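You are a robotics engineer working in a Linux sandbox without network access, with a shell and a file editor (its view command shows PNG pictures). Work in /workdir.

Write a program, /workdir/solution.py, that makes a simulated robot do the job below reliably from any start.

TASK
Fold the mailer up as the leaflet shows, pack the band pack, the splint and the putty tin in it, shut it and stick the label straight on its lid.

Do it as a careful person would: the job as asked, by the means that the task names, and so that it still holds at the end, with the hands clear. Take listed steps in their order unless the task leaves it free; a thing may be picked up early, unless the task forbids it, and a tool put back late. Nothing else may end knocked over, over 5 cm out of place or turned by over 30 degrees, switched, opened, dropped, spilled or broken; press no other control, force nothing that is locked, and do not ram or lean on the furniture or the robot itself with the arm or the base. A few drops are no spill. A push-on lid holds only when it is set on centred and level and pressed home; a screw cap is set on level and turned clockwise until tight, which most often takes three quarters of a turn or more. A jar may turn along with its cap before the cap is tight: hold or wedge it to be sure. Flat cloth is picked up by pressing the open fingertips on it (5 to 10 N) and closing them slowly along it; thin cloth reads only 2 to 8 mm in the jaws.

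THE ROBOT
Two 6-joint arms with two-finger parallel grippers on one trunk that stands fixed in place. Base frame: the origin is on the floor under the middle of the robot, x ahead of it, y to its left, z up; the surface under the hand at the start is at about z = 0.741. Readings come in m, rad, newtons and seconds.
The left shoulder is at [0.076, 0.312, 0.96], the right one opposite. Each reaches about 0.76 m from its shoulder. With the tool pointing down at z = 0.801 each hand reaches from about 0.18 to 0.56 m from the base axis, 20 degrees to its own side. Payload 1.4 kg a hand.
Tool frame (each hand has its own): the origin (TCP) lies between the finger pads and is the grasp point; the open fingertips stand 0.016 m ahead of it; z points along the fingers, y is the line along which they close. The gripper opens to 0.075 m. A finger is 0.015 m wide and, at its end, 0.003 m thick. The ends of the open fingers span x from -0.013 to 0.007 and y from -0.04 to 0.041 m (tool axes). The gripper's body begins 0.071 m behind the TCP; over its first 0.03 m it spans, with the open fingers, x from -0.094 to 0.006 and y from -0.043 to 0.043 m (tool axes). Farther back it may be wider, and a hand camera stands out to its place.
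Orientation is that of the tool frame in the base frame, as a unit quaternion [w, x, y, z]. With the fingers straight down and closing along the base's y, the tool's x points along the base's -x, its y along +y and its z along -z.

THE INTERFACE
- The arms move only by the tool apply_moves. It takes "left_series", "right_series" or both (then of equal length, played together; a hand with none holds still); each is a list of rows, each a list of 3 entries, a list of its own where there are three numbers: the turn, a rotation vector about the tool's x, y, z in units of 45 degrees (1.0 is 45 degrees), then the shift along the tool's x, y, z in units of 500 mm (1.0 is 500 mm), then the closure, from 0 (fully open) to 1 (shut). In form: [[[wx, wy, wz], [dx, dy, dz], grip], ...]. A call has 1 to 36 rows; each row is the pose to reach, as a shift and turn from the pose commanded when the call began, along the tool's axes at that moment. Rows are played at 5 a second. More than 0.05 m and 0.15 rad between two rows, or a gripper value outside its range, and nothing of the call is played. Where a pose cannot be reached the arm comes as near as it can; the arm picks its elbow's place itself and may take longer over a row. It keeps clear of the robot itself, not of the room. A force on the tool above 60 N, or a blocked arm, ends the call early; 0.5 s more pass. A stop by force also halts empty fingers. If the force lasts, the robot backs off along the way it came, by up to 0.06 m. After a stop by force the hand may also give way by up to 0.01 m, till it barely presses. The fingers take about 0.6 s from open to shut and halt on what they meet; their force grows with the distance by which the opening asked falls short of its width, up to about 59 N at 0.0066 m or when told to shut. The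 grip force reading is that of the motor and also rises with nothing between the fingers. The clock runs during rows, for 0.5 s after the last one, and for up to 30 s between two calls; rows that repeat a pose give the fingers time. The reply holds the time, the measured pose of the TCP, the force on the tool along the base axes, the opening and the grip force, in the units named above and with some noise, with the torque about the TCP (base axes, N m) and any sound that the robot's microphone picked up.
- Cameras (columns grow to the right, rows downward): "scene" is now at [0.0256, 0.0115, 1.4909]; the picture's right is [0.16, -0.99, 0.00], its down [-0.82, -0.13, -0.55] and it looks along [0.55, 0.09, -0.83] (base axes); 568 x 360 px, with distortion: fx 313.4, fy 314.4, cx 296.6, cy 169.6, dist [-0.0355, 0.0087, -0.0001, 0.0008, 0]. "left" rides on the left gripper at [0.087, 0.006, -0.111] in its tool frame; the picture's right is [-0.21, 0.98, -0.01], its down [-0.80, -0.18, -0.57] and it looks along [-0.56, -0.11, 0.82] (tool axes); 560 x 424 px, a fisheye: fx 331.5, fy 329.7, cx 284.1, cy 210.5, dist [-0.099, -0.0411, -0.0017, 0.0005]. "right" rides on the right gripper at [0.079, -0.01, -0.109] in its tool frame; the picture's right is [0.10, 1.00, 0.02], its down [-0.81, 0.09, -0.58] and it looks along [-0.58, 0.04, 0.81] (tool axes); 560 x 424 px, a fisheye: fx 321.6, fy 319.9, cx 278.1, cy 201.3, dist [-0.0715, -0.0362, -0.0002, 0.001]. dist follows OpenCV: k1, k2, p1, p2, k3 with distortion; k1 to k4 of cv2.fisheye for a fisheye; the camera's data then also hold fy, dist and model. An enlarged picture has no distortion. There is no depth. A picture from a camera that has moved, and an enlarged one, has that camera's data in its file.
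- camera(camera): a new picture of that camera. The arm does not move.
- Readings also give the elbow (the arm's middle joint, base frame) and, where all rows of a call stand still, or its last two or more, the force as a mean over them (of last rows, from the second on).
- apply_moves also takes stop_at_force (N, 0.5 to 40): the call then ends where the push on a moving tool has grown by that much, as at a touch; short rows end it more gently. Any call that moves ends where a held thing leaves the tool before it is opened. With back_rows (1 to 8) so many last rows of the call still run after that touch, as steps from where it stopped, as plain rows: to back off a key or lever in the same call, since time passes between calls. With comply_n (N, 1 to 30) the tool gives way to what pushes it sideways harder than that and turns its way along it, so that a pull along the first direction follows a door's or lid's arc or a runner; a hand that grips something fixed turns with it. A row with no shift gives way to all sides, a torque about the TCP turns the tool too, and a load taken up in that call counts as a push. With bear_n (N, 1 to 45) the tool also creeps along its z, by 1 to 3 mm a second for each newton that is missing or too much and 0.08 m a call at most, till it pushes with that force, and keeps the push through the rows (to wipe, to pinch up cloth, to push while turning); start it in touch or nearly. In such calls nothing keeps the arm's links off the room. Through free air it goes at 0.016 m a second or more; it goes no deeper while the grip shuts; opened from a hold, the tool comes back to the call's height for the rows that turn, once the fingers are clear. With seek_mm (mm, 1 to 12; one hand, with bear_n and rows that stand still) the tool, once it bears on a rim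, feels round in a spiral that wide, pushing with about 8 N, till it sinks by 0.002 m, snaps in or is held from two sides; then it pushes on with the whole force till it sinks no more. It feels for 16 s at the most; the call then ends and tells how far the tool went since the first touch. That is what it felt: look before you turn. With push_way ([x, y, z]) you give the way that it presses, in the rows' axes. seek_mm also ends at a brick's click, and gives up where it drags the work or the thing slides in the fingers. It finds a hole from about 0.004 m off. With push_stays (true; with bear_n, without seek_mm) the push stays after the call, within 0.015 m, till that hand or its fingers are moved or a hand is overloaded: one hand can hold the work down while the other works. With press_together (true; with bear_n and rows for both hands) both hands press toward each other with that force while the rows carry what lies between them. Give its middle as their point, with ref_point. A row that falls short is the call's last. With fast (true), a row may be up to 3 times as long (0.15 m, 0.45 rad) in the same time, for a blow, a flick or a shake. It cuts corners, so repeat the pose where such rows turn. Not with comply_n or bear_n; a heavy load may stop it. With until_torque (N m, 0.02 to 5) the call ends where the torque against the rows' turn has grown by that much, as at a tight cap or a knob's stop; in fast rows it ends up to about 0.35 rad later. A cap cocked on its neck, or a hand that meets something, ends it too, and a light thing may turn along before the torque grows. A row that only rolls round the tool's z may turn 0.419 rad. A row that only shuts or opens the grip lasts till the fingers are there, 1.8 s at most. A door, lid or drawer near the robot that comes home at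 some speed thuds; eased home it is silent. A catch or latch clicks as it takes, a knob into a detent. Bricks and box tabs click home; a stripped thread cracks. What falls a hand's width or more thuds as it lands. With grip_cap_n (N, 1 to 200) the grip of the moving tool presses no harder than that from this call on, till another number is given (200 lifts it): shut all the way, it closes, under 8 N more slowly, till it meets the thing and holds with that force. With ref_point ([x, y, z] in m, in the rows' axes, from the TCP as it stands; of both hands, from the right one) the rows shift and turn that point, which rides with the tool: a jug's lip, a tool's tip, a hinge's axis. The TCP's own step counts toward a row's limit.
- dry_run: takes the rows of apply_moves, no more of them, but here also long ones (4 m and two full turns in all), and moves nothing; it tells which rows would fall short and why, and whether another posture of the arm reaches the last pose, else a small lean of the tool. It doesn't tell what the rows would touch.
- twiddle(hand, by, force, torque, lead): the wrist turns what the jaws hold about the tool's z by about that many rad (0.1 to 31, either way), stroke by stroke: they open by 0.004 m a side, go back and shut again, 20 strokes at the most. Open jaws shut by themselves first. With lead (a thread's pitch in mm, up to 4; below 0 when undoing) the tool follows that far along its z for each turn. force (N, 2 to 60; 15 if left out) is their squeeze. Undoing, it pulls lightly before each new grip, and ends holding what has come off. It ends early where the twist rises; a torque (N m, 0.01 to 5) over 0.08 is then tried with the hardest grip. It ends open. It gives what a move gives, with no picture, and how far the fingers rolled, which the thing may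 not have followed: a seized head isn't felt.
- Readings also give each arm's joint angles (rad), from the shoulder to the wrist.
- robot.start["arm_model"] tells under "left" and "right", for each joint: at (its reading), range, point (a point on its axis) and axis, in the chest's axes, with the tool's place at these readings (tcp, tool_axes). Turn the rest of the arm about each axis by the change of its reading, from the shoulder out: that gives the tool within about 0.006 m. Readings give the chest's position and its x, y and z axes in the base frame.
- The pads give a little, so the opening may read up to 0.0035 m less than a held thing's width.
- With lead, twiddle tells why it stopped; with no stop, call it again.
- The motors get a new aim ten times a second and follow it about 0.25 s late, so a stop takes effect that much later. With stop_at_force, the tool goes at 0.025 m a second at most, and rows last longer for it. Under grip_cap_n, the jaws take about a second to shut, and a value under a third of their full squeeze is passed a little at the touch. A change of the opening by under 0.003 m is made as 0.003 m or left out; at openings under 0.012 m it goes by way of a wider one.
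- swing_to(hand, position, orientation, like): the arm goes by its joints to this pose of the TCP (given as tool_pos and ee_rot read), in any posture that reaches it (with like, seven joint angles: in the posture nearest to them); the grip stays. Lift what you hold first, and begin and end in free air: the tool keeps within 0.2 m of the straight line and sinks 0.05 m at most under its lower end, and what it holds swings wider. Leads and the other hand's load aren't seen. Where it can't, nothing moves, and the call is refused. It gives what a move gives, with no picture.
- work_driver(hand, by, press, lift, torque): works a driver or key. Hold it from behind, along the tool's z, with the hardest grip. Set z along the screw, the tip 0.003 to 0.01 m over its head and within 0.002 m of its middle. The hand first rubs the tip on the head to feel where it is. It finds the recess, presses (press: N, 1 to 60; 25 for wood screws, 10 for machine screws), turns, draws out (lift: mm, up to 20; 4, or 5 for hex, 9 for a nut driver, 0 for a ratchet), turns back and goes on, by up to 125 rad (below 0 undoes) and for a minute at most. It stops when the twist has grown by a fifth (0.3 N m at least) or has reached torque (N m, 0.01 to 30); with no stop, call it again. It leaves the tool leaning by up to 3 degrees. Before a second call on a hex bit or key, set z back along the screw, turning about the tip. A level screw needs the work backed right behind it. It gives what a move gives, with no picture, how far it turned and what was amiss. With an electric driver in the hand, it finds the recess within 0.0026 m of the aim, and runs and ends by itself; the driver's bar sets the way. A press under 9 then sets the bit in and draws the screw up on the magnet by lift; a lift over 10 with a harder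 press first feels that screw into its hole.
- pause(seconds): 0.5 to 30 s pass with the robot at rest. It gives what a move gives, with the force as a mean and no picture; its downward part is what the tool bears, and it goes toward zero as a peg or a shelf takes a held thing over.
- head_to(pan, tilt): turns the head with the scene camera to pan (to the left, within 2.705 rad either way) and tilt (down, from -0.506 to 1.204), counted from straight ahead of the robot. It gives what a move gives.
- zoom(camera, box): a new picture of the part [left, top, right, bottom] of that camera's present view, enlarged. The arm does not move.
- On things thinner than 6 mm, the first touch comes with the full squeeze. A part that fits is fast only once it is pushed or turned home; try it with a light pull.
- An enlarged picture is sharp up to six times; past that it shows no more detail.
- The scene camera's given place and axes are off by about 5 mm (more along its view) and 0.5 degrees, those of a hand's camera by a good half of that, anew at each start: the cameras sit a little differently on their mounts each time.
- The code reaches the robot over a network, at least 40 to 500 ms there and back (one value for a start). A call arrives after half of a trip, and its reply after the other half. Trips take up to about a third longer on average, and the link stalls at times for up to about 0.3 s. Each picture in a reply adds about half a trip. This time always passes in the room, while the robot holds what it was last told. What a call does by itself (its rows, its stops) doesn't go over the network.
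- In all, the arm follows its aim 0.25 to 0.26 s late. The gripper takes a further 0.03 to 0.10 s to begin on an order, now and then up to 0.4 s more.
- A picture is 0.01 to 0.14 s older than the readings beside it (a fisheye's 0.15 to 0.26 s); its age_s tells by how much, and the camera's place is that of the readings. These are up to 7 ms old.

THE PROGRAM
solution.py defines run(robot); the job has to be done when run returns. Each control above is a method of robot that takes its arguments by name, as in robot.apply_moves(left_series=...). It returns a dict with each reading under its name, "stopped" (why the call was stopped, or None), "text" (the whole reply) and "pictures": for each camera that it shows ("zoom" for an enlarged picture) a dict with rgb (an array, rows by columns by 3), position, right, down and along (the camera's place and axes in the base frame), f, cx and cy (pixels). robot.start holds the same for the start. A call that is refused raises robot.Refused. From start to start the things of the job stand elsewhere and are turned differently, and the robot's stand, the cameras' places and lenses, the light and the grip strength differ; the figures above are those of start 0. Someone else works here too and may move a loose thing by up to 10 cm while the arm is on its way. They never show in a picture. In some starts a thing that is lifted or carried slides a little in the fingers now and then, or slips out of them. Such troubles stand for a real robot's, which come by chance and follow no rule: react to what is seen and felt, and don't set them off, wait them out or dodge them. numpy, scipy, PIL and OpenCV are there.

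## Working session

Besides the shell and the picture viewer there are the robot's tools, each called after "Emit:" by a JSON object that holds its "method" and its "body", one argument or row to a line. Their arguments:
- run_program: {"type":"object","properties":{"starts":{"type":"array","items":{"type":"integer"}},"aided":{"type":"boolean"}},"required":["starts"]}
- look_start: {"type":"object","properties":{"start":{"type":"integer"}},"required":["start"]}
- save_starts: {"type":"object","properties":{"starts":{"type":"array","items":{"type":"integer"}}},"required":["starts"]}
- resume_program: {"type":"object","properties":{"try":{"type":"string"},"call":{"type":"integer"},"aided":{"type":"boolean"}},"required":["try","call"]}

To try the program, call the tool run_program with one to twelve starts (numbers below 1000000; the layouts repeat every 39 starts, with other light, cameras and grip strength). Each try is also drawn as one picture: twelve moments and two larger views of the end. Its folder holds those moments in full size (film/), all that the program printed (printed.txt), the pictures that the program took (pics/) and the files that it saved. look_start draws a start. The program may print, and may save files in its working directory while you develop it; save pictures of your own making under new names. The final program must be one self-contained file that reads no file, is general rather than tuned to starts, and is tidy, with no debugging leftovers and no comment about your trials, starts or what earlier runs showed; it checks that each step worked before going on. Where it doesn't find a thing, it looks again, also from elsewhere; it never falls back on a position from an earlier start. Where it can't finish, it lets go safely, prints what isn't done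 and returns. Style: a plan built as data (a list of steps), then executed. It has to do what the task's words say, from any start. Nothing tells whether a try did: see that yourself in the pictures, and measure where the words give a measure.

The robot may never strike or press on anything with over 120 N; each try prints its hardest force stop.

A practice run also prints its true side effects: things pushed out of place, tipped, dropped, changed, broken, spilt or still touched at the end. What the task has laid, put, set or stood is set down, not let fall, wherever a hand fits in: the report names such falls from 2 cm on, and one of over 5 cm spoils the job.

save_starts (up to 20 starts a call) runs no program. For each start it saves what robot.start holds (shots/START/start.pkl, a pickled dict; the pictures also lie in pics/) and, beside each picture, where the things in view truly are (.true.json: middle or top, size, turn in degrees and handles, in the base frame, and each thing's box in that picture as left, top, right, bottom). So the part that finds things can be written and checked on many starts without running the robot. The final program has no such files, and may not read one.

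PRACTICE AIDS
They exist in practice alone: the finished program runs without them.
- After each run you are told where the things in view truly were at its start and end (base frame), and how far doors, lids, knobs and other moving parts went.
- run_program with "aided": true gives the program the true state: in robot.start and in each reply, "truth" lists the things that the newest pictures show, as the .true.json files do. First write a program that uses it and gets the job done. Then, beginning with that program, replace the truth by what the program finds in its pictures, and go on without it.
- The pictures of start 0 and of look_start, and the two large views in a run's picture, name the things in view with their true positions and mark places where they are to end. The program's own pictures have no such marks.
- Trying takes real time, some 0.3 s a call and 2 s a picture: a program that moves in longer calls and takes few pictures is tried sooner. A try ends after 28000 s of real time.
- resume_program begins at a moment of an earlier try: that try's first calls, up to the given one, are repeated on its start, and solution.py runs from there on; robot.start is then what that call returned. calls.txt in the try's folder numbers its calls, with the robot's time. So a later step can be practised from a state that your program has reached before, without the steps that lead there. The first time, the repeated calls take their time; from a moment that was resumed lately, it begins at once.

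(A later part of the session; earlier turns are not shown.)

Emit:
{"method": "run_program", "body": {
  "starts": [12,0],
  "aided": true
}}

```text
start 12: the program ran to its end; ended at 143 s after 94 calls; force stops 0; side effects: none; picture: runs/025_start12/film.png
truly, at the start (base frame, m): mailer middle [0.45, 0.119, 0.736], turned -84.0 degrees; band pack middle [0.473, -0.23, 0.743], turned -16.0 degrees; mailer inside top [0.454, 0.119, 0.737], turned -84.0 degrees; splint middle [0.573, 0.466, 0.744], turned 74.0 degrees; putty tin middle [0.482, 0.424, 0.743], turned 27.0 degrees; label middle [0.66, -0.149, 0.809], turned -109.0 degrees; mailer right front ear middle [0.372, -0.017, 0.736], turned to -0.0 degrees (shut 90.0, open 0.0); mailer right wall top middle [0.468, -0.05, 0.736], turned to 0.0 degrees (shut 90.0, open 0.0); mailer right inner wall middle [0.472, -0.084, 0.736], turned to 0.0 degrees (shut 90.0, open 0.0); mailer right outer wall middle [0.464, -0.015, 0.736], turned to 0.0 degrees (shut 90.0, open 0.0); mailer front wall middle [0.358, 0.109, 0.736], turned to 0.0 degrees (shut 90.0, open 0.0); mailer right back ear middle [0.555, 0.002, 0.736], turned to 0.0 degrees (shut 90.0, open 0.0); mailer back wall middle [0.543, 0.129, 0.736], turned to -0.0 degrees (shut 90.0, open 0.0); mailer left front ear middle [0.346, 0.236, 0.736], turned to -0.0 degrees (shut 90.0, open 0.0); mailer left inner wall middle [0.429, 0.322, 0.736], turned to 0.0 degrees (shut 90.0, open 0.0); mailer right lid wing middle [0.647, 0.024, 0.736], turned to 0.0 degrees (shut 90.0, open 0.0)
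truly, at the end (base frame, m): mailer middle [0.45, 0.119, 0.736], turned -84.0 degrees; band pack middle [0.473, -0.23, 0.743], turned -16.0 degrees; mailer inside top [0.454, 0.119, 0.737], turned -84.0 degrees; splint middle [0.573, 0.466, 0.744], turned 74.0 degrees; putty tin middle [0.482, 0.424, 0.743], turned 27.0 degrees; label middle [0.66, -0.149, 0.809], turned -109.0 degrees; mailer left inner wall middle [0.429, 0.322, 0.736], turned to 0.0 degrees (shut 90.0, open 0.0); mailer left wall top middle [0.432, 0.288, 0.736], turned to 0.0 degrees (shut 90.0, open 0.0); mailer left outer wall middle [0.436, 0.253, 0.736], turned to 0.0 degrees (shut 90.0, open 0.0); mailer left front ear middle [0.346, 0.236, 0.736], turned to -0.0 degrees (shut 90.0, open 0.0); mailer left back ear middle [0.528, 0.255, 0.736], turned to 0.0 degrees (shut 90.0, open 0.0); mailer front wall middle [0.358, 0.109, 0.736], turned to 0.0 degrees (shut 90.0, open 0.0); mailer left lid wing middle [0.623, 0.253, 0.736], turned to 0.0 degrees (shut 90.0, open 0.0); label feeder middle [0.695, -0.161, 0.772], turned -109.0 degrees; mailer back wall middle [0.543, 0.129, 0.736], turned to -0.0 degrees (shut 90.0, open 0.0); mailer right inner wall middle [0.472, -0.084, 0.736], turned to 0.0 degrees (shut 90.0, open 0.0)
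truly, parts that move: mailer right front ear turns from 90 (shut) to 0 (open) degrees: -0 at the start, -0 to -0 on the way, -0 at the end; mailer right wall top turns from 90 (shut) to 0 (open) degrees: 0 at the start, 0 to 0 on the way, 0 at the end; mailer right inner wall turns from 90 (shut) to 0 (open) degrees: 0 at the start, 0 to 0 on the way, 0 at the end; mailer right outer wall turns from 90 (shut) to 0 (open) degrees: 0 at the start, 0 to 0 on the way, 0 at the end; mailer front wall turns from 90 (shut) to 0 (open) degrees: 0 at the start, 0 to 0 on the way, 0 at the end; mailer right back ear turns from 90 (shut) to 0 (open) degrees: 0 at the start, 0 to 0 on the way, 0 at the end; mailer back wall turns from 90 (shut) to 0 (open) degrees: -0 at the start, -0 to -0 on the way, -0 at the end; mailer left front ear turns from 90 (shut) to 0 (open) degrees: -0 at the start, -0 to -0 on the way, -0 at the end

start 0: the program ran to its end; ended at 124 s after 94 calls; force stops 0; side effects: none; picture: runs/025_start0/film.png
truly, at the start (base frame, m): mailer middle [0.407, -0.007, 0.742], turned -87.0 degrees; band pack middle [0.591, 0.289, 0.75], turned 86.0 degrees; mailer inside top [0.411, -0.006, 0.744], turned -87.0 degrees; splint middle [0.506, 0.372, 0.75], turned -136.0 degrees; putty tin middle [0.495, -0.28, 0.751], turned 84.0 degrees; label middle [0.784, -0.195, 0.816], turned -46.0 degrees; mailer right front ear middle [0.322, -0.139, 0.742], turned to -0.0 degrees (shut 90.0, open 0.0); mailer front wall middle [0.314, -0.011, 0.742], turned to 0.0 degrees (shut 90.0, open 0.0); mailer right outer wall middle [0.414, -0.141, 0.742], turned to 0.0 degrees (shut 90.0, open 0.0); mailer right wall top middle [0.416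, -0.176, 0.742], turned to 0.0 degrees (shut 90.0, open 0.0); mailer right inner wall middle [0.418, -0.21, 0.742], turned to 0.0 degrees (shut 90.0, open 0.0); mailer right back ear middle [0.505, -0.129, 0.742], turned to 0.0 degrees (shut 90.0, open 0.0); mailer back wall middle [0.5, -0.002, 0.742], turned to -0.0 degrees (shut 90.0, open 0.0); mailer left front ear middle [0.309, 0.116, 0.742], turned to -0.0 degrees (shut 90.0, open 0.0); mailer left outer wall middle [0.4, 0.128, 0.742], turned to 0.0 degrees (shut 90.0, open 0.0); mailer right lid wing middle [0.598, -0.112, 0.742], turned to 0.0 degrees (shut 90.0, open 0.0)
truly, at the end (base frame, m): mailer middle [0.407, -0.007, 0.742], turned -87.0 degrees; band pack middle [0.591, 0.289, 0.75], turned 86.0 degrees; mailer inside top [0.411, -0.006, 0.744], turned -87.0 degrees; splint middle [0.506, 0.372, 0.75], turned -136.0 degrees; putty tin middle [0.495, -0.28, 0.751], turned 84.0 degrees; label middle [0.784, -0.195, 0.816], turned -46.0 degrees; mailer left inner wall middle [0.396, 0.197, 0.742], turned to 0.0 degrees (shut 90.0, open 0.0); mailer right inner wall middle [0.418, -0.21, 0.742], turned to 0.0 degrees (shut 90.0, open 0.0); mailer left wall top middle [0.398, 0.163, 0.742], turned to 0.0 degrees (shut 90.0, open 0.0); mailer right wall top middle [0.416, -0.176, 0.742], turned to 0.0 degrees (shut 90.0, open 0.0); mailer left outer wall middle [0.4, 0.128, 0.742], turned to 0.0 degrees (shut 90.0, open 0.0); mailer right back ear middle [0.505, -0.129, 0.742], turned to 0.0 degrees (shut 90.0, open 0.0); mailer right outer wall middle [0.414, -0.141, 0.742], turned to 0.0 degrees (shut 90.0, open 0.0); mailer left back ear middle [0.492, 0.126, 0.742], turned to 0.0 degrees (shut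 90.0, open 0.0); mailer left front ear middle [0.309, 0.116, 0.742], turned to -0.0 degrees (shut 90.0, open 0.0); mailer right lid wing middle [0.598, -0.112, 0.742], turned to 0.0 degrees (shut 90.0, open 0.0)
truly, parts that move: mailer right front ear turns from 90 (shut) to 0 (open) degrees: -0 at the start, -0 to -0 on the way, -0 at the end; mailer front wall turns from 90 (shut) to 0 (open) degrees: 0 at the start, 0 to 0 on the way, 0 at the end; mailer right outer wall turns from 90 (shut) to 0 (open) degrees: 0 at the start, 0 to 0 on the way, 0 at the end; mailer right wall top turns from 90 (shut) to 0 (open) degrees: 0 at the start, 0 to 0 on the way, 0 at the end; mailer right inner wall turns from 90 (shut) to 0 (open) degrees: 0 at the start, 0 to 0 on the way, 0 at the end; mailer right back ear turns from 90 (shut) to 0 (open) degrees: 0 at the start, 0 to 0 on the way, 0 at the end; mailer back wall turns from 90 (shut) to 0 (open) degrees: -0 at the start, -0 to -0 on the way, -0 at the end; mailer left front ear turns from 90 (shut) to 0 (open) degrees: -0 at the start, -0 to -0 on the way, -0 at the end
```

```bash
cd /workdir && python3 -c "import matplotlib" ; cat > tools/lag.py <<'EOF'
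import pickle,numpy as np,cv2,sys,glob
sys.path.insert(0,'.')
rows=[]
for d in sorted(glob.glob('runs/025*')):
    D=pickle.load(open(d+'/lag.pkl','rb'))
    for h in ('left','right'):
        A=np.array([x[h] for x in D]);t0,r0,t1,r1,r2=A.transpose(1,0,2)
        tiles=[]
        for j in range(6):
            im=np.full((200,260,3),255,np.uint8);cv2.line(im,(0,100),(260,100),(200,200,200));cv2.line(im,(130,0),(130,200),(200,200,200));cv2.rectangle(im,(0,0),(259,199),(0,0,0))
            for y in (-.02,.02): cv2.line(im,(0,int(100-y*2000)),(260,int(100-y*2000)),(230,230,200))
            for x,y in zip((t1-r0)[:,j],(t1-r1)[:,j]): cv2.circle(im,(int(130+np.clip(x,-.12,.12)*1000),int(100-y*2000)),2,(0,0,200),-1)
            tiles.append(im)
        rows.append(np.hstack(tiles));print(d,h,'creep',np.abs(r2-r1).max(0).round(4))
cv2.imwrite('tmp/m.jpg',np.vstack(rows))
EOF
python3 tools/lag.py
```

```text
runs/025_start0 left creep [0.0039 0.0024 0.0026 0.0039 0.0029 0.0027]
runs/025_start0 right creep [0.0021 0.0024 0.0023 0.0026 0.0052 0.0027]
runs/025_start12 left creep [0.0027 0.002  0.0036 0.005  0.0032 0.0024]
runs/025_start12 right creep [0.0026 0.0079 0.0137 0.0102 0.0023 0.0029]Traceback (most recent call last):
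  File "<string>", line 1, in <module>
    import matplotlib
ModuleNotFoundError: No module named 'matplotlib'
```

View /workdir/tmp/m.jpg

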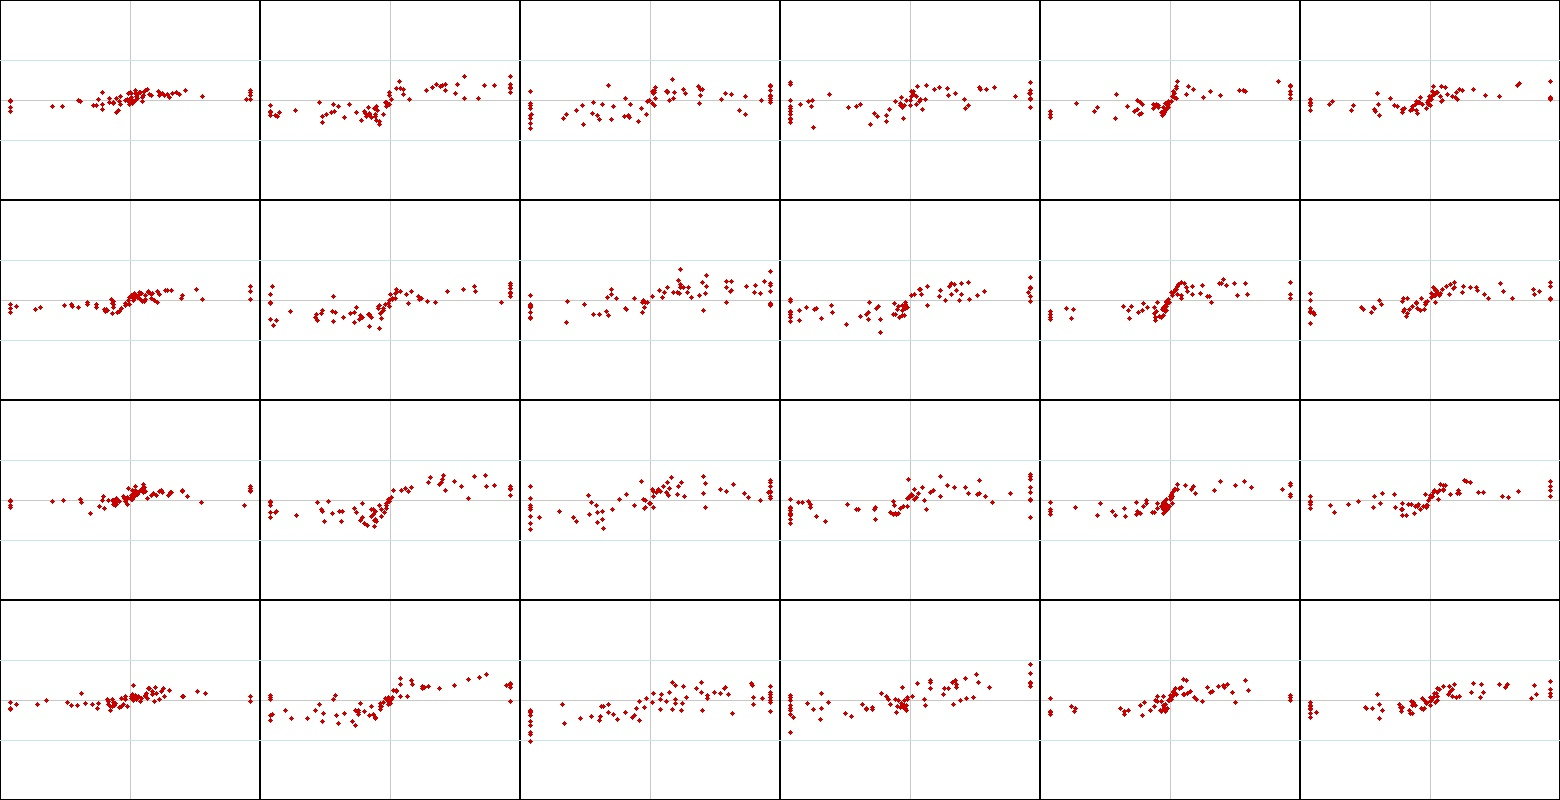

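```bash
cd /workdir && python3 - <<'EOF'
s=open('src/motion.py').read()
s=s.replace('''        self.told = self.read
        self.mount''','''        self.told = self.sent = self.read
        self.trend = np.zeros(6)
        self.mount''')
s=s.replace('''    @staticmethod
    def _bend(''','''    def send(self, read):
        """The pose to send for a wanted reading: each joint is led by as much as its friction holds it back."""
        before, q = solve_arm(self.hand, np.array([self.told, read]))[0]
        self.trend = np.clip(self.trend + (q - before) / 0.004, -1, 1)
        self.told, self.sent = read, forward(self.hand, q + JOINT_LAG * self.trend)[0]
        return self.sent

    @staticmethod
    def _bend(''')
s=s.replace('''        self.arms[hand].told = read

    def move''','''        self.arms[hand].told = self.arms[hand].sent = read

    def move''')
old=s[s.index("                back = inverse(self.arms[hand].told)"):s.index("            astray = [")]
new='''                arm, steps = self.arms[hand], steps[first:first + size]
                moves = inverse(arm.sent) @ np.array([arm.send(T) for T, _ in steps])
                series[hand + "_series"] = [[(rotvec(T[:3, :3]) / (45 * DEG)).tolist(), (T[:3, 3] / 0.5).tolist(),
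                                             float(np.clip(closure, 0, 1))] for T, (_, closure) in zip(moves, steps)]
                arm.closure = steps[-1][1]
            reply = self.note(self.robot.apply_moves(**series, **options))
'''
s=s.replace(old,new).replace("self.arms[hand].told = self.arms[hand].read","self.arms[hand].told = self.arms[hand].sent = self.arms[hand].read")
s=s.replace("spin=0.62","spin=0.5").replace("shifts / 0.04, turns / 0.125","shifts / 0.035, turns / 0.105").replace("JOINT_LOW + 0.01, JOINT_HIGH - 0.01","JOINT_LOW + 0.02, JOINT_HIGH - 0.02")
open('src/motion.py','w').write(s)
s=open('src/core.py').read()
s=s.replace("TIP = np","JOINT_LAG = np.array([0.003, 0.007, 0.005, 0.005, 0.006, 0.004])\nTIP = np",1)
open('src/core.py','w').write(s)
s=open('src/work.py').read().replace("spin=0.62","spin=0.5");open('src/work.py','w').write(s)
s=open('src/fold.py').read()
s=s.replace("((172, 102, 20), (168, 102, 1), (135, 108, 0), (108, 112, 0))","((174, 94, 20), (170, 94, 2), (135, 96, 2), (112, 106, 1))").replace("at(107, 102, 94, 86, 86), 112,","at(110, 104, 94, 86, 86), at(106, 108, 112, 112, 112),")
open('src/fold.py','w').write(s)
EOF
sh f.sh e12 | tail -1
```

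```text
solution.Trouble: the left hand has no room at stop 1 of its stroke
```

Emit:
{"method": "run_program", "body": {
  "starts": [12],
  "aided": true
}}

```text
start 12: the program crashed; ended at 0 s after 0 calls; force stops 0; side effects: none; picture: runs/026_start12/film.png
truly, at the start (base frame, m): mailer middle [0.45, 0.119, 0.736], turned -84.0 degrees; band pack middle [0.473, -0.23, 0.743], turned -16.0 degrees; mailer inside top [0.454, 0.119, 0.737], turned -84.0 degrees; splint middle [0.573, 0.466, 0.744], turned 74.0 degrees; putty tin middle [0.482, 0.424, 0.743], turned 27.0 degrees; label middle [0.66, -0.149, 0.809], turned -109.0 degrees; mailer right front ear middle [0.372, -0.017, 0.736], turned to -0.0 degrees (shut 90.0, open 0.0); mailer right wall top middle [0.468, -0.05, 0.736], turned to 0.0 degrees (shut 90.0, open 0.0); mailer right inner wall middle [0.472, -0.084, 0.736], turned to 0.0 degrees (shut 90.0, open 0.0); mailer right outer wall middle [0.464, -0.015, 0.736], turned to 0.0 degrees (shut 90.0, open 0.0); mailer front wall middle [0.358, 0.109, 0.736], turned to 0.0 degrees (shut 90.0, open 0.0); mailer right back ear middle [0.555, 0.002, 0.736], turned to 0.0 degrees (shut 90.0, open 0.0); mailer back wall middle [0.543, 0.129, 0.736], turned to -0.0 degrees (shut 90.0, open 0.0); mailer left front ear middle [0.346, 0.236, 0.736], turned to -0.0 degrees (shut 90.0, open 0.0); mailer left inner wall middle [0.429, 0.322, 0.736], turned to 0.0 degrees (shut 90.0, open 0.0); mailer right lid wing middle [0.647, 0.024, 0.736], turned to 0.0 degrees (shut 90.0, open 0.0)
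truly, at the end (base frame, m): mailer middle [0.45, 0.119, 0.736], turned -84.0 degrees; band pack middle [0.473, -0.23, 0.743], turned -16.0 degrees; mailer inside top [0.454, 0.119, 0.737], turned -84.0 degrees; splint middle [0.573, 0.466, 0.744], turned 74.0 degrees; putty tin middle [0.482, 0.424, 0.743], turned 27.0 degrees; label middle [0.66, -0.149, 0.809], turned -109.0 degrees; mailer right front ear middle [0.372, -0.017, 0.736], turned to -0.0 degrees (shut 90.0, open 0.0); mailer right wall top middle [0.468, -0.05, 0.736], turned to 0.0 degrees (shut 90.0, open 0.0); mailer right inner wall middle [0.472, -0.084, 0.736], turned to 0.0 degrees (shut 90.0, open 0.0); mailer right outer wall middle [0.464, -0.015, 0.736], turned to 0.0 degrees (shut 90.0, open 0.0); mailer front wall middle [0.358, 0.109, 0.736], turned to 0.0 degrees (shut 90.0, open 0.0); mailer right back ear middle [0.555, 0.002, 0.736], turned to 0.0 degrees (shut 90.0, open 0.0); mailer back wall middle [0.543, 0.129, 0.736], turned to -0.0 degrees (shut 90.0, open 0.0); mailer left front ear middle [0.346, 0.236, 0.736], turned to -0.0 degrees (shut 90.0, open 0.0); mailer left inner wall middle [0.429, 0.322, 0.736], turned to 0.0 degrees (shut 90.0, open 0.0); mailer right lid wing middle [0.647, 0.024, 0.736], turned to 0.0 degrees (shut 90.0, open 0.0)
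truly, parts that move: mailer right front ear turns from 90 (shut) to 0 (open) degrees: -0 at the start, -0 to -0 on the way, -0 at the end; mailer right wall top turns from 90 (shut) to 0 (open) degrees: 0 at the start, 0 to 0 on the way, 0 at the end; mailer right inner wall turns from 90 (shut) to 0 (open) degrees: 0 at the start, 0 to 0 on the way, 0 at the end; mailer right outer wall turns from 90 (shut) to 0 (open) degrees: 0 at the start, 0 to 0 on the way, 0 at the end; mailer front wall turns from 90 (shut) to 0 (open) degrees: 0 at the start, 0 to 0 on the way, 0 at the end; mailer right back ear turns from 90 (shut) to 0 (open) degrees: 0 at the start, 0 to 0 on the way, 0 at the end; mailer back wall turns from 90 (shut) to 0 (open) degrees: -0 at the start, -0 to -0 on the way, -0 at the end; mailer left front ear turns from 90 (shut) to 0 (open) degrees: -0 at the start, -0 to -0 on the way, -0 at the end
Traceback (most recent call last):
  File "solution.py", line 967, in run
    t2=wall_forking(h,153);P2=b.plan(h,t2);show(b,P2[3:])
                              ~~~~~~^^^^^^
  File "solution.py", line 730, in plan
    return plan_stroke(self.mailer, stops, rooms)[0]
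           ~~~~~~~~~~~^^^^^^^^^^^^^^^^^^^^^^^^^^^
  File "solution.py", line 540, in plan_stroke
    raise Trouble(f"the {room.hand} hand has {lack} at stop {len(trail)} of its stroke")
<run_path>.Trouble: the left hand has no room at stop 1 of its stroke
```

```bash
cd /workdir && W=200 sh l.sh 3 0.8 | grep -v plan
```

```text
ls: cannot access 'runs/026_start12/pics/*zoom.png': No such file or directory
```

View /workdir/tmp/m.jpg

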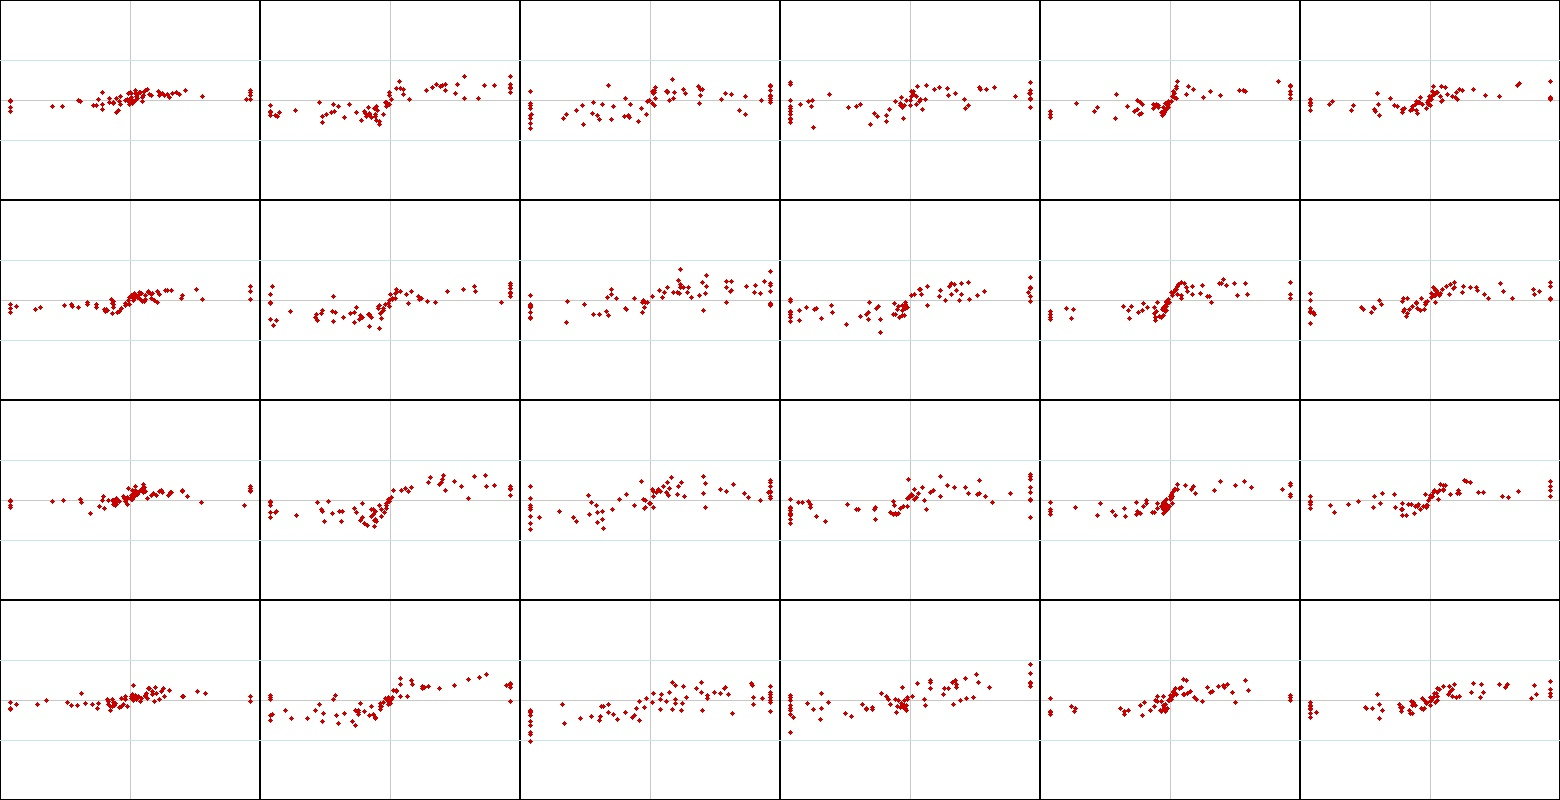

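```bash
cd /workdir && python3 - <<'EOF'
s=open('src/fold.py').read()
s=s.replace("low = turns([58], [-10, 0], [-7])","low = turns([58, 66, 74], [-10, 0], [-7])").replace("EZ, None, EY, low,","EZ, near(2, (-s, 0, -1), 35), EY, low,")
open('src/fold.py','w').write(s)
EOF
sh f.sh e12 | tail -3
```

```text
   plan z+4-1-8 x+8+0+4; z+4-1-8 x+8+1+4; z+5-1-8 x+8+1+5; z+5-1-7 x+7+0+5; z+6-1-7 x+7+0+6; z+6-1-7 x+7-1+6; z+7-1-6 x+6-1+7; z+7+0-6 x+6-2+6; z+7+1-6 x+6-4+6; z+6+2-6 x+6-5+5; z+6+3-5 x+6-6+4; z+6+4-5 x+6-6+2;
   plan z+0+1-9 x+9-2-1;
 cpu 0.20032334327697754
```

Emit:
{"method": "run_program", "body": {
  "starts": [12],
  "aided": true
}}

```text
start 12: the program ran to its end; ended at 56 s after 30 calls; force stops 0; side effects: none; picture: runs/027_start12/film.png
truly, at the start (base frame, m): mailer middle [0.45, 0.119, 0.736], turned -84.0 degrees; band pack middle [0.473, -0.23, 0.743], turned -16.0 degrees; mailer inside top [0.454, 0.119, 0.737], turned -84.0 degrees; splint middle [0.573, 0.466, 0.744], turned 74.0 degrees; putty tin middle [0.482, 0.424, 0.743], turned 27.0 degrees; label middle [0.66, -0.149, 0.809], turned -109.0 degrees; mailer right front ear middle [0.372, -0.017, 0.736], turned to -0.0 degrees (shut 90.0, open 0.0); mailer right wall top middle [0.468, -0.05, 0.736], turned to 0.0 degrees (shut 90.0, open 0.0); mailer right inner wall middle [0.472, -0.084, 0.736], turned to 0.0 degrees (shut 90.0, open 0.0); mailer right outer wall middle [0.464, -0.015, 0.736], turned to 0.0 degrees (shut 90.0, open 0.0); mailer front wall middle [0.358, 0.109, 0.736], turned to 0.0 degrees (shut 90.0, open 0.0); mailer right back ear middle [0.555, 0.002, 0.736], turned to 0.0 degrees (shut 90.0, open 0.0); mailer back wall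 middle [0.543, 0.129, 0.736], turned to -0.0 degrees (shut 90.0, open 0.0); mailer left front ear middle [0.346, 0.236, 0.736], turned to -0.0 degrees (shut 90.0, open 0.0); mailer left inner wall middle [0.429, 0.322, 0.736], turned to 0.0 degrees (shut 90.0, open 0.0); mailer right lid wing middle [0.647, 0.024, 0.736], turned to 0.0 degrees (shut 90.0, open 0.0)
truly, at the end (base frame, m): mailer middle [0.451, 0.115, 0.736], turned -88.0 degrees; band pack middle [0.473, -0.23, 0.743], turned -16.0 degrees; mailer inside top [0.455, 0.116, 0.737], turned -88.0 degrees; splint middle [0.573, 0.466, 0.744], turned 74.0 degrees; putty tin middle [0.482, 0.424, 0.743], turned 27.0 degrees; label middle [0.66, -0.149, 0.809], turned -109.0 degrees; mailer front wall middle [0.358, 0.112, 0.736], turned to 0.1 degrees (shut 90.0, open 0.0); mailer left back ear middle [0.538, 0.234, 0.758], turned to 56.3 degrees (shut 90.0, open 0.0); mailer right front ear middle [0.363, -0.015, 0.736], turned to 0.0 degrees (shut 90.0, open 0.0); mailer right outer wall middle [0.455, -0.019, 0.736], turned to 0.0 degrees (shut 90.0, open 0.0); mailer left wall top middle [0.445, 0.285, 0.736], turned to -0.0 degrees (shut 90.0, open 0.0); mailer left outer wall middle [0.446, 0.25, 0.736], turned to 0.0 degrees (shut 90.0, open 0.0); mailer left inner wall middle [0.444, 0.32, 0.736], turned to 0.0 degrees (shut 90.0, open 0.0); mailer back wall middle [0.544, 0.119, 0.736], turned to -0.0 degrees (shut 90.0, open 0.0); mailer right wall top middle [0.456, -0.054, 0.736], turned to -0.0 degrees (shut 90.0, open 0.0); mailer left front ear middle [0.355, 0.24, 0.736], turned to 0.0 degrees (shut 90.0, open 0.0)
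truly, parts that move: mailer right front ear turns from 90 (shut) to 0 (open) degrees: -0 at the start, -0 to -0 on the way, 0 at the end; mailer right wall top turns from 90 (shut) to 0 (open) degrees: 0 at the start, 0 to 0 on the way, -0 at the end; mailer right inner wall turns from 90 (shut) to 0 (open) degrees: 0 at the start, 0 to 0 on the way, 0 at the end; mailer right outer wall turns from 90 (shut) to 0 (open) degrees: 0 at the start, 0 to 0 on the way, 0 at the end; mailer front wall turns from 90 (shut) to 0 (open) degrees: 0 at the start, 0 to 0.1 on the way, 0.1 at the end; mailer right back ear turns from 90 (shut) to 0 (open) degrees: 0 at the start, 0 to 0 on the way, 0 at the end; mailer back wall turns from 90 (shut) to 0 (open) degrees: -0 at the start, -0 to 3.9 on the way, -0 at the end; mailer left front ear turns from 90 (shut) to 0 (open) degrees: -0 at the start, -0 to -0 on the way, 0 at the end
```

```bash
cd /workdir && W=200 sh l.sh 3 0.7 | grep -v plan
```

```text
[7s] held: r tip[10 -34 -10] F[1 1 26] o0  M[450, 119, 736] -84 t0 | 
[17s] prise 14 want[-145 87 42]: l tip[-146 87 41] F[2 -6 0] o36  M[450, 119, 736] -84 t0 | Lbe=24
[24s] entry 4 want[-112 68 9]: l tip[-118 73 13] F[-1 -3 0] o75  M[450, 118, 736] -85 t0 | Lbe=54
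       M[450, 118, 736] -85 t0 | Lbe=54
[25s] fork 1 want[-106 70 12]: l tip[-110 73 17] F[-1 -1 0] o75  M[450, 118, 736] -85 t0 | Lbe=62
[27s] fork 2 want[-103 69 22]: l tip[-109 72 18] F[-2 3 -3] o70  M[450, 118, 736] -85 t0 | B=4 Lbe=61
[28s] fork 3 want[-100 70 34]: l tip[-96 60 40] F[1 -5 1] o58  M[450, 118, 736] -85 t0 | Lbe=104
[30s] fork 4 want[-96 68 45]: l tip[-90 59 46] F[-1 -1 0] o45  M[450, 118, 736] -85 t0 | Lbe=112
[32s] fork 5 want[-92 65 50]: l tip[-91 58 47] F[-0 -2 0] o25  M[450, 118, 736] -85 t0 | Lbe=110
[33s] fork 6 want[-87 61 52]: l tip[-87 58 47] F[-2 2 -0] o9  M[450, 118, 736] -85 t0 | Lbe=106
[34s] fork 7 want[-87 50 51]: l tip[-86 45 42] F[-2 5 -3] o9  M[450, 118, 736] -85 t0 | Lbe=70
[36s] fork 8 want[-87 39 47]: l tip[-88 35 39] F[-1 3 -1] o9  M[450, 118, 736] -85 t0 | Lbe=61
[37s] fork 9 want[-87 29 40]: l tip[-88 23 33] F[0 -2 -1] o9  M[450, 118, 736] -85 t0 | Lbe=61
[38s] fork 10 want[-87 20 32]: l tip[-90 20 27] F[-0 2 -2] o9  M[450, 118, 736] -85 t0 | Lbe=61
[39s] fork 11 want[-87 14 22]: l tip[-89 14 14] F[-0 1 1] o9  M[450, 118, 736] -85 t0 | Lbe=61
[40s] fork 12 want[-87 14 22]: l tip[-88 11 17] F[-0 1 -4] o9  M[450, 118, 736] -85 t0 | Lbe=61
[41s] fork 13 want[-87 14 22]: l tip[-88 10 17] F[-0 1 -1] o9  M[450, 118, 736] -85 t0 | Lbe=61
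[50s] back 7 want[-92 65 50]: l tip[-89 42 48] F[-1 4 -1] o25  M[451, 118, 736] -86 t0 | Lbe=59
[53s] out: l tip[-143 69 101] F[2 -6 0] o60  M[452, 117, 736] -88 t0 | Lbe=56
M[451, 115, 736] -88 t0 | Lbe=56
```

```bash
cd /workdir && python3 - <<'EOF'
s=open('src/fold.py').read()
s=s[:s.index('def wall_forking')]+'''def back_turning(hand, over):
    """Stops that bring shut fingers under a wing, lift the lid by it and push the back wall over by the lid's root."""
    s = SIDE[hand]
    brushed = ("lid", f"{hand} wing")
    stops = [touch((s * x, 192, z), EZ, near(2, (-s, 0.4, -0.7), 22), without=brushed, speed=0.05)
             for x, z in ((165, 22), (160, 2), (118, 2))]
    for angle in (12, 26, 40, 55, 70, 85, *np.linspace(100, over, 5)):
        x, radius = np.interp(angle, (26, 100), (116, 72)), np.interp(angle, (26, 100), (128, 84))
        more = dict(force=wall_push("back", angle, radius), without=brushed, speed=0.07)
        stops.append(behind("lid", s * x, 61.5 + radius, {"back": angle}, near(2, (-s, 0, -0.6), 45), **more))
    return stops
'''
open('src/fold.py','w').write(s)
s=open('src/work.py').read()
s=s.replace("costs[np.isfinite(costs)] + (depth / 0.012) ** 2","costs[np.isfinite(costs)] + ((points[..., 2].max(1) + depth) / 0.03) ** 2")
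open('src/work.py','w').write(s)
EOF
cat > exp/e12.py <<'EOF'
def run(robot):
    b=stored_bench(robot);rig=b.rig;h='left';s=-1;t=1
    ts=prising((s*92.2,190),s*EX,53.5,44);P=b.plan(h,ts);show(b,P[:1])
    t2=back_turning(h,153);P2=b.plan(h,t2);show(b,P2[2:])
    b.hold('right',(5,-10),ts+t2[:11],np.vstack([P,P2]),force=(-2,1,-32),like=near(2,(-1,.9,-1),25));state(b,'held','right')
    b.travel(h,P[0],SCOOP);parts(b,h,ts,P,(7,),'prise')
    sync(b)
    b.travel(h,P2[0]);parts(b,h,t2[:3],P2[:3],(),'entry',(-1,),(-90,150,30),70)
    led(b,h,t2[3:],P2[3:],'turn',(3,6,9,13),(-30,40,60),100,repeats=2)
    rig.wait(5)
    parts(b,h,t2[:7:-1],P2[:7:-1],(),'back')
    rig.move({h:[b.arms[h].at@pose(None,[0,0,-0.08])]});state(b,'out',h)
    b.let_go('right');log(tstr(shot(b)))
EOF
sh f.sh e12
```

```text
   plan z+2+3-8 x+0-8-3;
   plan z+6+4-5 x+4-8+0; z+7+4-4 x+4-8+0; z+7+4-4 x+5-7+2; z+8+2-4 x+4-7+4; z+8+2-4 x+4-7+4; z+8+2-4 x+3-8+2; z+7+0-5 x+1-9+2; z+7+0-5 x+1-9+2; z+7+0-5 x+1-9+2; z+7+0-5 x+1-9+2; z+7+0-5 x+1-9+2; z+7+0-5 x+1-9+2;
 cpu 0.337557315826416
```

Emit:
{"method": "run_program", "body": {
  "starts": [12],
  "aided": true
}}

```text
start 12: the program ran to its end; ended at 56 s after 31 calls; force stops 0; side effects: none; picture: runs/028_start12/film.png
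truly, at the start (base frame, m): mailer middle [0.45, 0.119, 0.736], turned -84.0 degrees; band pack middle [0.473, -0.23, 0.743], turned -16.0 degrees; mailer inside top [0.454, 0.119, 0.737], turned -84.0 degrees; splint middle [0.573, 0.466, 0.744], turned 74.0 degrees; putty tin middle [0.482, 0.424, 0.743], turned 27.0 degrees; label middle [0.66, -0.149, 0.809], turned -109.0 degrees; mailer right front ear middle [0.372, -0.017, 0.736], turned to -0.0 degrees (shut 90.0, open 0.0); mailer right wall top middle [0.468, -0.05, 0.736], turned to 0.0 degrees (shut 90.0, open 0.0); mailer right inner wall middle [0.472, -0.084, 0.736], turned to 0.0 degrees (shut 90.0, open 0.0); mailer right outer wall middle [0.464, -0.015, 0.736], turned to 0.0 degrees (shut 90.0, open 0.0); mailer front wall middle [0.358, 0.109, 0.736], turned to 0.0 degrees (shut 90.0, open 0.0); mailer right back ear middle [0.555, 0.002, 0.736], turned to 0.0 degrees (shut 90.0, open 0.0); mailer back wall middle [0.543, 0.129, 0.736], turned to -0.0 degrees (shut 90.0, open 0.0); mailer left front ear middle [0.346, 0.236, 0.736], turned to -0.0 degrees (shut 90.0, open 0.0); mailer left inner wall middle [0.429, 0.322, 0.736], turned to 0.0 degrees (shut 90.0, open 0.0); mailer right lid wing middle [0.647, 0.024, 0.736], turned to 0.0 degrees (shut 90.0, open 0.0)
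truly, at the end (base frame, m): mailer middle [0.437, 0.083, 0.736], turned -92.0 degrees; band pack middle [0.473, -0.23, 0.743], turned -16.0 degrees; mailer inside top [0.441, 0.083, 0.737], turned -92.0 degrees; splint middle [0.573, 0.466, 0.744], turned 74.0 degrees; putty tin middle [0.482, 0.424, 0.743], turned 27.0 degrees; label middle [0.66, -0.149, 0.809], turned -109.0 degrees; mailer front wall middle [0.344, 0.086, 0.736], turned to -0.0 degrees (shut 90.0, open 0.0); mailer back wall middle [0.53, 0.08, 0.736], turned to 0.0 degrees (shut 90.0, open 0.0); mailer left outer wall middle [0.441, 0.218, 0.736], turned to 0.0 degrees (shut 90.0, open 0.0); mailer left front ear middle [0.349, 0.213, 0.736], turned to 0.0 degrees (shut 90.0, open 0.0); mailer left back ear middle [0.532, 0.207, 0.736], turned to 0.0 degrees (shut 90.0, open 0.0); mailer left inner wall middle [0.443, 0.287, 0.736], turned to 0.0 degrees (shut 90.0, open 0.0); mailer left wall top middle [0.442, 0.253, 0.736], turned to 0.0 degrees (shut 90.0, open 0.0); mailer right outer wall middle [0.432, -0.052, 0.736], turned to 0.0 degrees (shut 90.0, open 0.0); mailer right front ear middle [0.341, -0.041, 0.736], turned to 0.0 degrees (shut 90.0, open 0.0); mailer right back ear middle [0.524, -0.047, 0.736], turned to 0.0 degrees (shut 90.0, open 0.0)
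truly, parts that move: mailer right front ear turns from 90 (shut) to 0 (open) degrees: -0 at the start, -0 to -0 on the way, 0 at the end; mailer right wall top turns from 90 (shut) to 0 (open) degrees: 0 at the start, 0 to 0 on the way, -0 at the end; mailer right inner wall turns from 90 (shut) to 0 (open) degrees: 0 at the start, 0 to 0 on the way, 0 at the end; mailer right outer wall turns from 90 (shut) to 0 (open) degrees: 0 at the start, 0 to 0 on the way, 0 at the end; mailer front wall turns from 90 (shut) to 0 (open) degrees: 0 at the start, 0 to 0 on the way, -0 at the end; mailer right back ear turns from 90 (shut) to 0 (open) degrees: 0 at the start, 0 to 0 on the way, 0 at the end; mailer back wall turns from 90 (shut) to 0 (open) degrees: -0 at the start, -0 to -0 on the way, 0 at the end; mailer left front ear turns from 90 (shut) to 0 (open) degrees: -0 at the start, -0 to -0 on the way, 0 at the end
```

```bash
cd /workdir && W=200 sh l.sh 3 0.7 | grep -v plan
```

```text
   >> [8s] stopped in row 12 (right hand): the arm was blocked (hand on something outside); the commanded pose is now the measured one stops so far: 1 ; stopped in row 12 (right hand): the arm was blo
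   >> [9s]  stops so far: 1
[9s] held: r tip[6 -9 10] F[-1 2 -0] o0  M[449, 118, 736] -84 t0 | 
   >> [13s]  stops so far: 1
   >> [16s]  stops so far: 1
[16s] prise 7 want[-126 189 7]: l tip[-61 184 21] F[1 -1 0] o36  M[437, 83, 736] -92 t0 | 
   >> [21s]  stops so far: 1
[21s] prise 14 want[-136 188 39]: l tip[-137 189 36] F[1 -5 -0] o36  M[437, 83, 736] -92 t0 | 
   >> [23s]  stops so far: 1
   >> [26s]  stops so far: 1
[26s] entry 3 want[-180 185 4]: l tip[-182 186 4] F[-2 1 -0] o0  M[437, 83, 736] -92 t0 | 
       M[437, 83, 736] -92 t0 | 
   >> [28s]  stops so far: 1
[28s] turn 1 want[-177 181 27]: l tip[-178 181 30] F[0 2 -1] o0  M[437, 83, 736] -92 t0 | 
   >> [29s]  stops so far: 1
[29s] turn 2 want[-176 171 56]: l tip[-174 171 57] F[-2 5 -3] o0  M[437, 83, 736] -92 t0 | 
   >> [30s]  stops so far: 1
[30s] turn 3 want[-165 149 77]: l tip[-164 149 79] F[-1 2 -1] o0  M[437, 83, 736] -92 t0 | 
   >> [32s]  stops so far: 1
[32s] turn 4 want[-152 123 91]: l tip[-151 121 91] F[-2 4 -2] o0  M[437, 83, 736] -92 t0 | 
   >> [33s]  stops so far: 1
[33s] turn 5 want[-140 104 94]: l tip[-138 101 90] F[-1 3 -1] o0  M[437, 83, 736] -92 t0 | 
   >> [35s]  stops so far: 1
[35s] turn 6 want[-128 80 93]: l tip[-129 76 91] F[2 -4 0] o0  M[437, 83, 736] -92 t0 | 
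   >> [36s]  stops so far: 1
[36s] turn 7 want[-116 58 86]: l tip[-115 55 79] F[-1 3 0] o0  M[437, 83, 736] -92 t0 | 
   >> [38s]  stops so far: 1
[38s] turn 8 want[-113 38 82]: l tip[-114 35 78] F[-1 3 0] o0  M[437, 83, 736] -92 t0 | 
   >> [39s]  stops so far: 1
[39s] turn 9 want[-110 20 74]: l tip[-111 19 71] F[-1 1 -1] o0  M[437, 83, 736] -92 t0 | 
   >> [40s]  stops so far: 1
[40s] turn 10 want[-108 4 61]: l tip[-109 4 59] F[-1 1 -0] o0  M[437, 83, 736] -92 t0 | 
   >> [41s]  stops so far: 1
[41s] turn 11 want[-106 -9 45]: l tip[-108 -6 44] F[-1 1 -0] o0  M[437, 83, 736] -92 t0 | 
   >> [42s]  stops so far: 1
[42s] turn 12 want[-106 -9 45]: l tip[-107 -10 42] F[-2 2 -1] o0  M[437, 83, 736] -92 t0 | 
   >> [43s]  stops so far: 1
[43s] turn 13 want[-106 -9 45]: l tip[-107 -10 43] F[1 -1 -1] o0  M[437, 83, 736] -92 t0 | 
   >> [49s]  stops so far: 1
   >> [52s]  stops so far: 1
[52s] back 6 want[-128 80 93]: l tip[-126 73 92] F[3 -8 2] o0  M[437, 83, 736] -92 t0 | 
   >> [54s]  stops so far: 1
[54s] out: l tip[-198 86 127] F[4 -7 1] o0  M[437, 83, 736] -92 t0 | 
   >> [55s]  stops so far: 1
M[437, 83, 736] -92 t0 | 
```

```bash
cd /workdir && python3 - <<'EOF'
s=open('src/work.py').read()
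s=s.replace('''        self.rig.move({hand: [T, pushing(hand, T, -5 * EZ)] + self.pushed(hand, [stop], [T])}, [0.07, 0.1, 0.2])
''','''        for share in (1, 0.8, 0.6):
            pressed = pushing(hand, T, self.mailer[:3, :3] @ force * share)
            if self.rig.move({hand: [T, pushing(hand, T, -5 * EZ), pressed]}, [0.07, 0.1, 0.17]):
                return
        raise Trouble(f"the {hand} hand cannot hold the mailer down")
''')
open('src/work.py','w').write(s)
s=open('exp/dev.py').read()
s=s.replace("KNOWN=('time_s',","KNOWN=('stops so far','stopped in','time_s',")
s+='''
_hold=Bench.hold
def _held(self,h,*a,**k):
    _hold(self,h,*a,**k);A=self.arms[h]
    state(self,f"held gap{gap(A.told,A.read)[0]*1000:.0f} dq{(solve_arm(h,A.told)[0]-solve_arm(h,A.read)[0])*100} z{(inverse(self.mailer)@A.at)[:3,2]*9}",h)
Bench.hold=_held
'''
open('exp/dev.py','w').write(s)
EOF
sed -i "s/-32),like=near(2,(-1,.9,-1),25));state(b,'held','right')/-26),like=near(2,(-1,.9,-1),25))/" exp/e12.py; sh f.sh e12 | tail -1
```

```text
 cpu 0.3529074192047119
```

Emit:
{"method": "run_program", "body": {
  "starts": [12],
  "aided": true
}}

```text
start 12: the program ran to its end; ended at 55 s after 30 calls; force stops 0; side effects: none; picture: runs/029_start12/film.png
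truly, at the start (base frame, m): mailer middle [0.45, 0.119, 0.736], turned -84.0 degrees; band pack middle [0.473, -0.23, 0.743], turned -16.0 degrees; mailer inside top [0.454, 0.119, 0.737], turned -84.0 degrees; splint middle [0.573, 0.466, 0.744], turned 74.0 degrees; putty tin middle [0.482, 0.424, 0.743], turned 27.0 degrees; label middle [0.66, -0.149, 0.809], turned -109.0 degrees; mailer right front ear middle [0.372, -0.017, 0.736], turned to -0.0 degrees (shut 90.0, open 0.0); mailer right wall top middle [0.468, -0.05, 0.736], turned to 0.0 degrees (shut 90.0, open 0.0); mailer right inner wall middle [0.472, -0.084, 0.736], turned to 0.0 degrees (shut 90.0, open 0.0); mailer right outer wall middle [0.464, -0.015, 0.736], turned to 0.0 degrees (shut 90.0, open 0.0); mailer front wall middle [0.358, 0.109, 0.736], turned to 0.0 degrees (shut 90.0, open 0.0); mailer right back ear middle [0.555, 0.002, 0.736], turned to 0.0 degrees (shut 90.0, open 0.0); mailer back wall middle [0.543, 0.129, 0.736], turned to -0.0 degrees (shut 90.0, open 0.0); mailer left front ear middle [0.346, 0.236, 0.736], turned to -0.0 degrees (shut 90.0, open 0.0); mailer left inner wall middle [0.429, 0.322, 0.736], turned to 0.0 degrees (shut 90.0, open 0.0); mailer right lid wing middle [0.647, 0.024, 0.736], turned to 0.0 degrees (shut 90.0, open 0.0)
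truly, at the end (base frame, m): mailer middle [0.448, 0.115, 0.736], turned -89.0 degrees; band pack middle [0.473, -0.23, 0.743], turned -16.0 degrees; mailer inside top [0.452, 0.115, 0.737], turned -89.0 degrees; splint middle [0.573, 0.466, 0.744], turned 74.0 degrees; putty tin middle [0.482, 0.424, 0.743], turned 27.0 degrees; label middle [0.66, -0.149, 0.809], turned -109.0 degrees; mailer front wall middle [0.355, 0.113, 0.736], turned to 0.0 degrees (shut 90.0, open 0.0); mailer right outer wall middle [0.45, -0.02, 0.736], turned to 0.1 degrees (shut 90.0, open 0.0); mailer right front ear middle [0.358, -0.014, 0.736], turned to 0.0 degrees (shut 90.0, open 0.0); mailer back wall middle [0.541, 0.116, 0.736], turned to 0.1 degrees (shut 90.0, open 0.0); mailer left back ear middle [0.537, 0.244, 0.736], turned to 0.0 degrees (shut 90.0, open 0.0); mailer right wall top middle [0.45, -0.055, 0.736], turned to -0.0 degrees (shut 90.0, open 0.0); mailer left wall top middle [0.445, 0.285, 0.736], turned to -0.0 degrees (shut 90.0, open 0.0); mailer left inner wall middle [0.445, 0.319, 0.736], turned to -0.0 degrees (shut 90.0, open 0.0); mailer left outer wall middle [0.446, 0.25, 0.736], turned to 0.0 degrees (shut 90.0, open 0.0); mailer right back ear middle [0.541, -0.011, 0.736], turned to 0.0 degrees (shut 90.0, open 0.0)
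truly, parts that move: mailer right front ear turns from 90 (shut) to 0 (open) degrees: -0 at the start, -0 to -0 on the way, 0 at the end; mailer right wall top turns from 90 (shut) to 0 (open) degrees: 0 at the start, 0 to 0 on the way, -0 at the end; mailer right inner wall turns from 90 (shut) to 0 (open) degrees: 0 at the start, 0 to 0 on the way, 0 at the end; mailer right outer wall turns from 90 (shut) to 0 (open) degrees: 0 at the start, 0 to 0.1 on the way, 0.1 at the end; mailer front wall turns from 90 (shut) to 0 (open) degrees: 0 at the start, 0 to 0 on the way, 0 at the end; mailer right back ear turns from 90 (shut) to 0 (open) degrees: 0 at the start, 0 to 0 on the way, 0 at the end; mailer back wall turns from 90 (shut) to 0 (open) degrees: -0 at the start, -0 to 10.8 on the way, 0.1 at the end; mailer left front ear turns from 90 (shut) to 0 (open) degrees: -0 at the start, -0 to -0 on the way, 0 at the end
```

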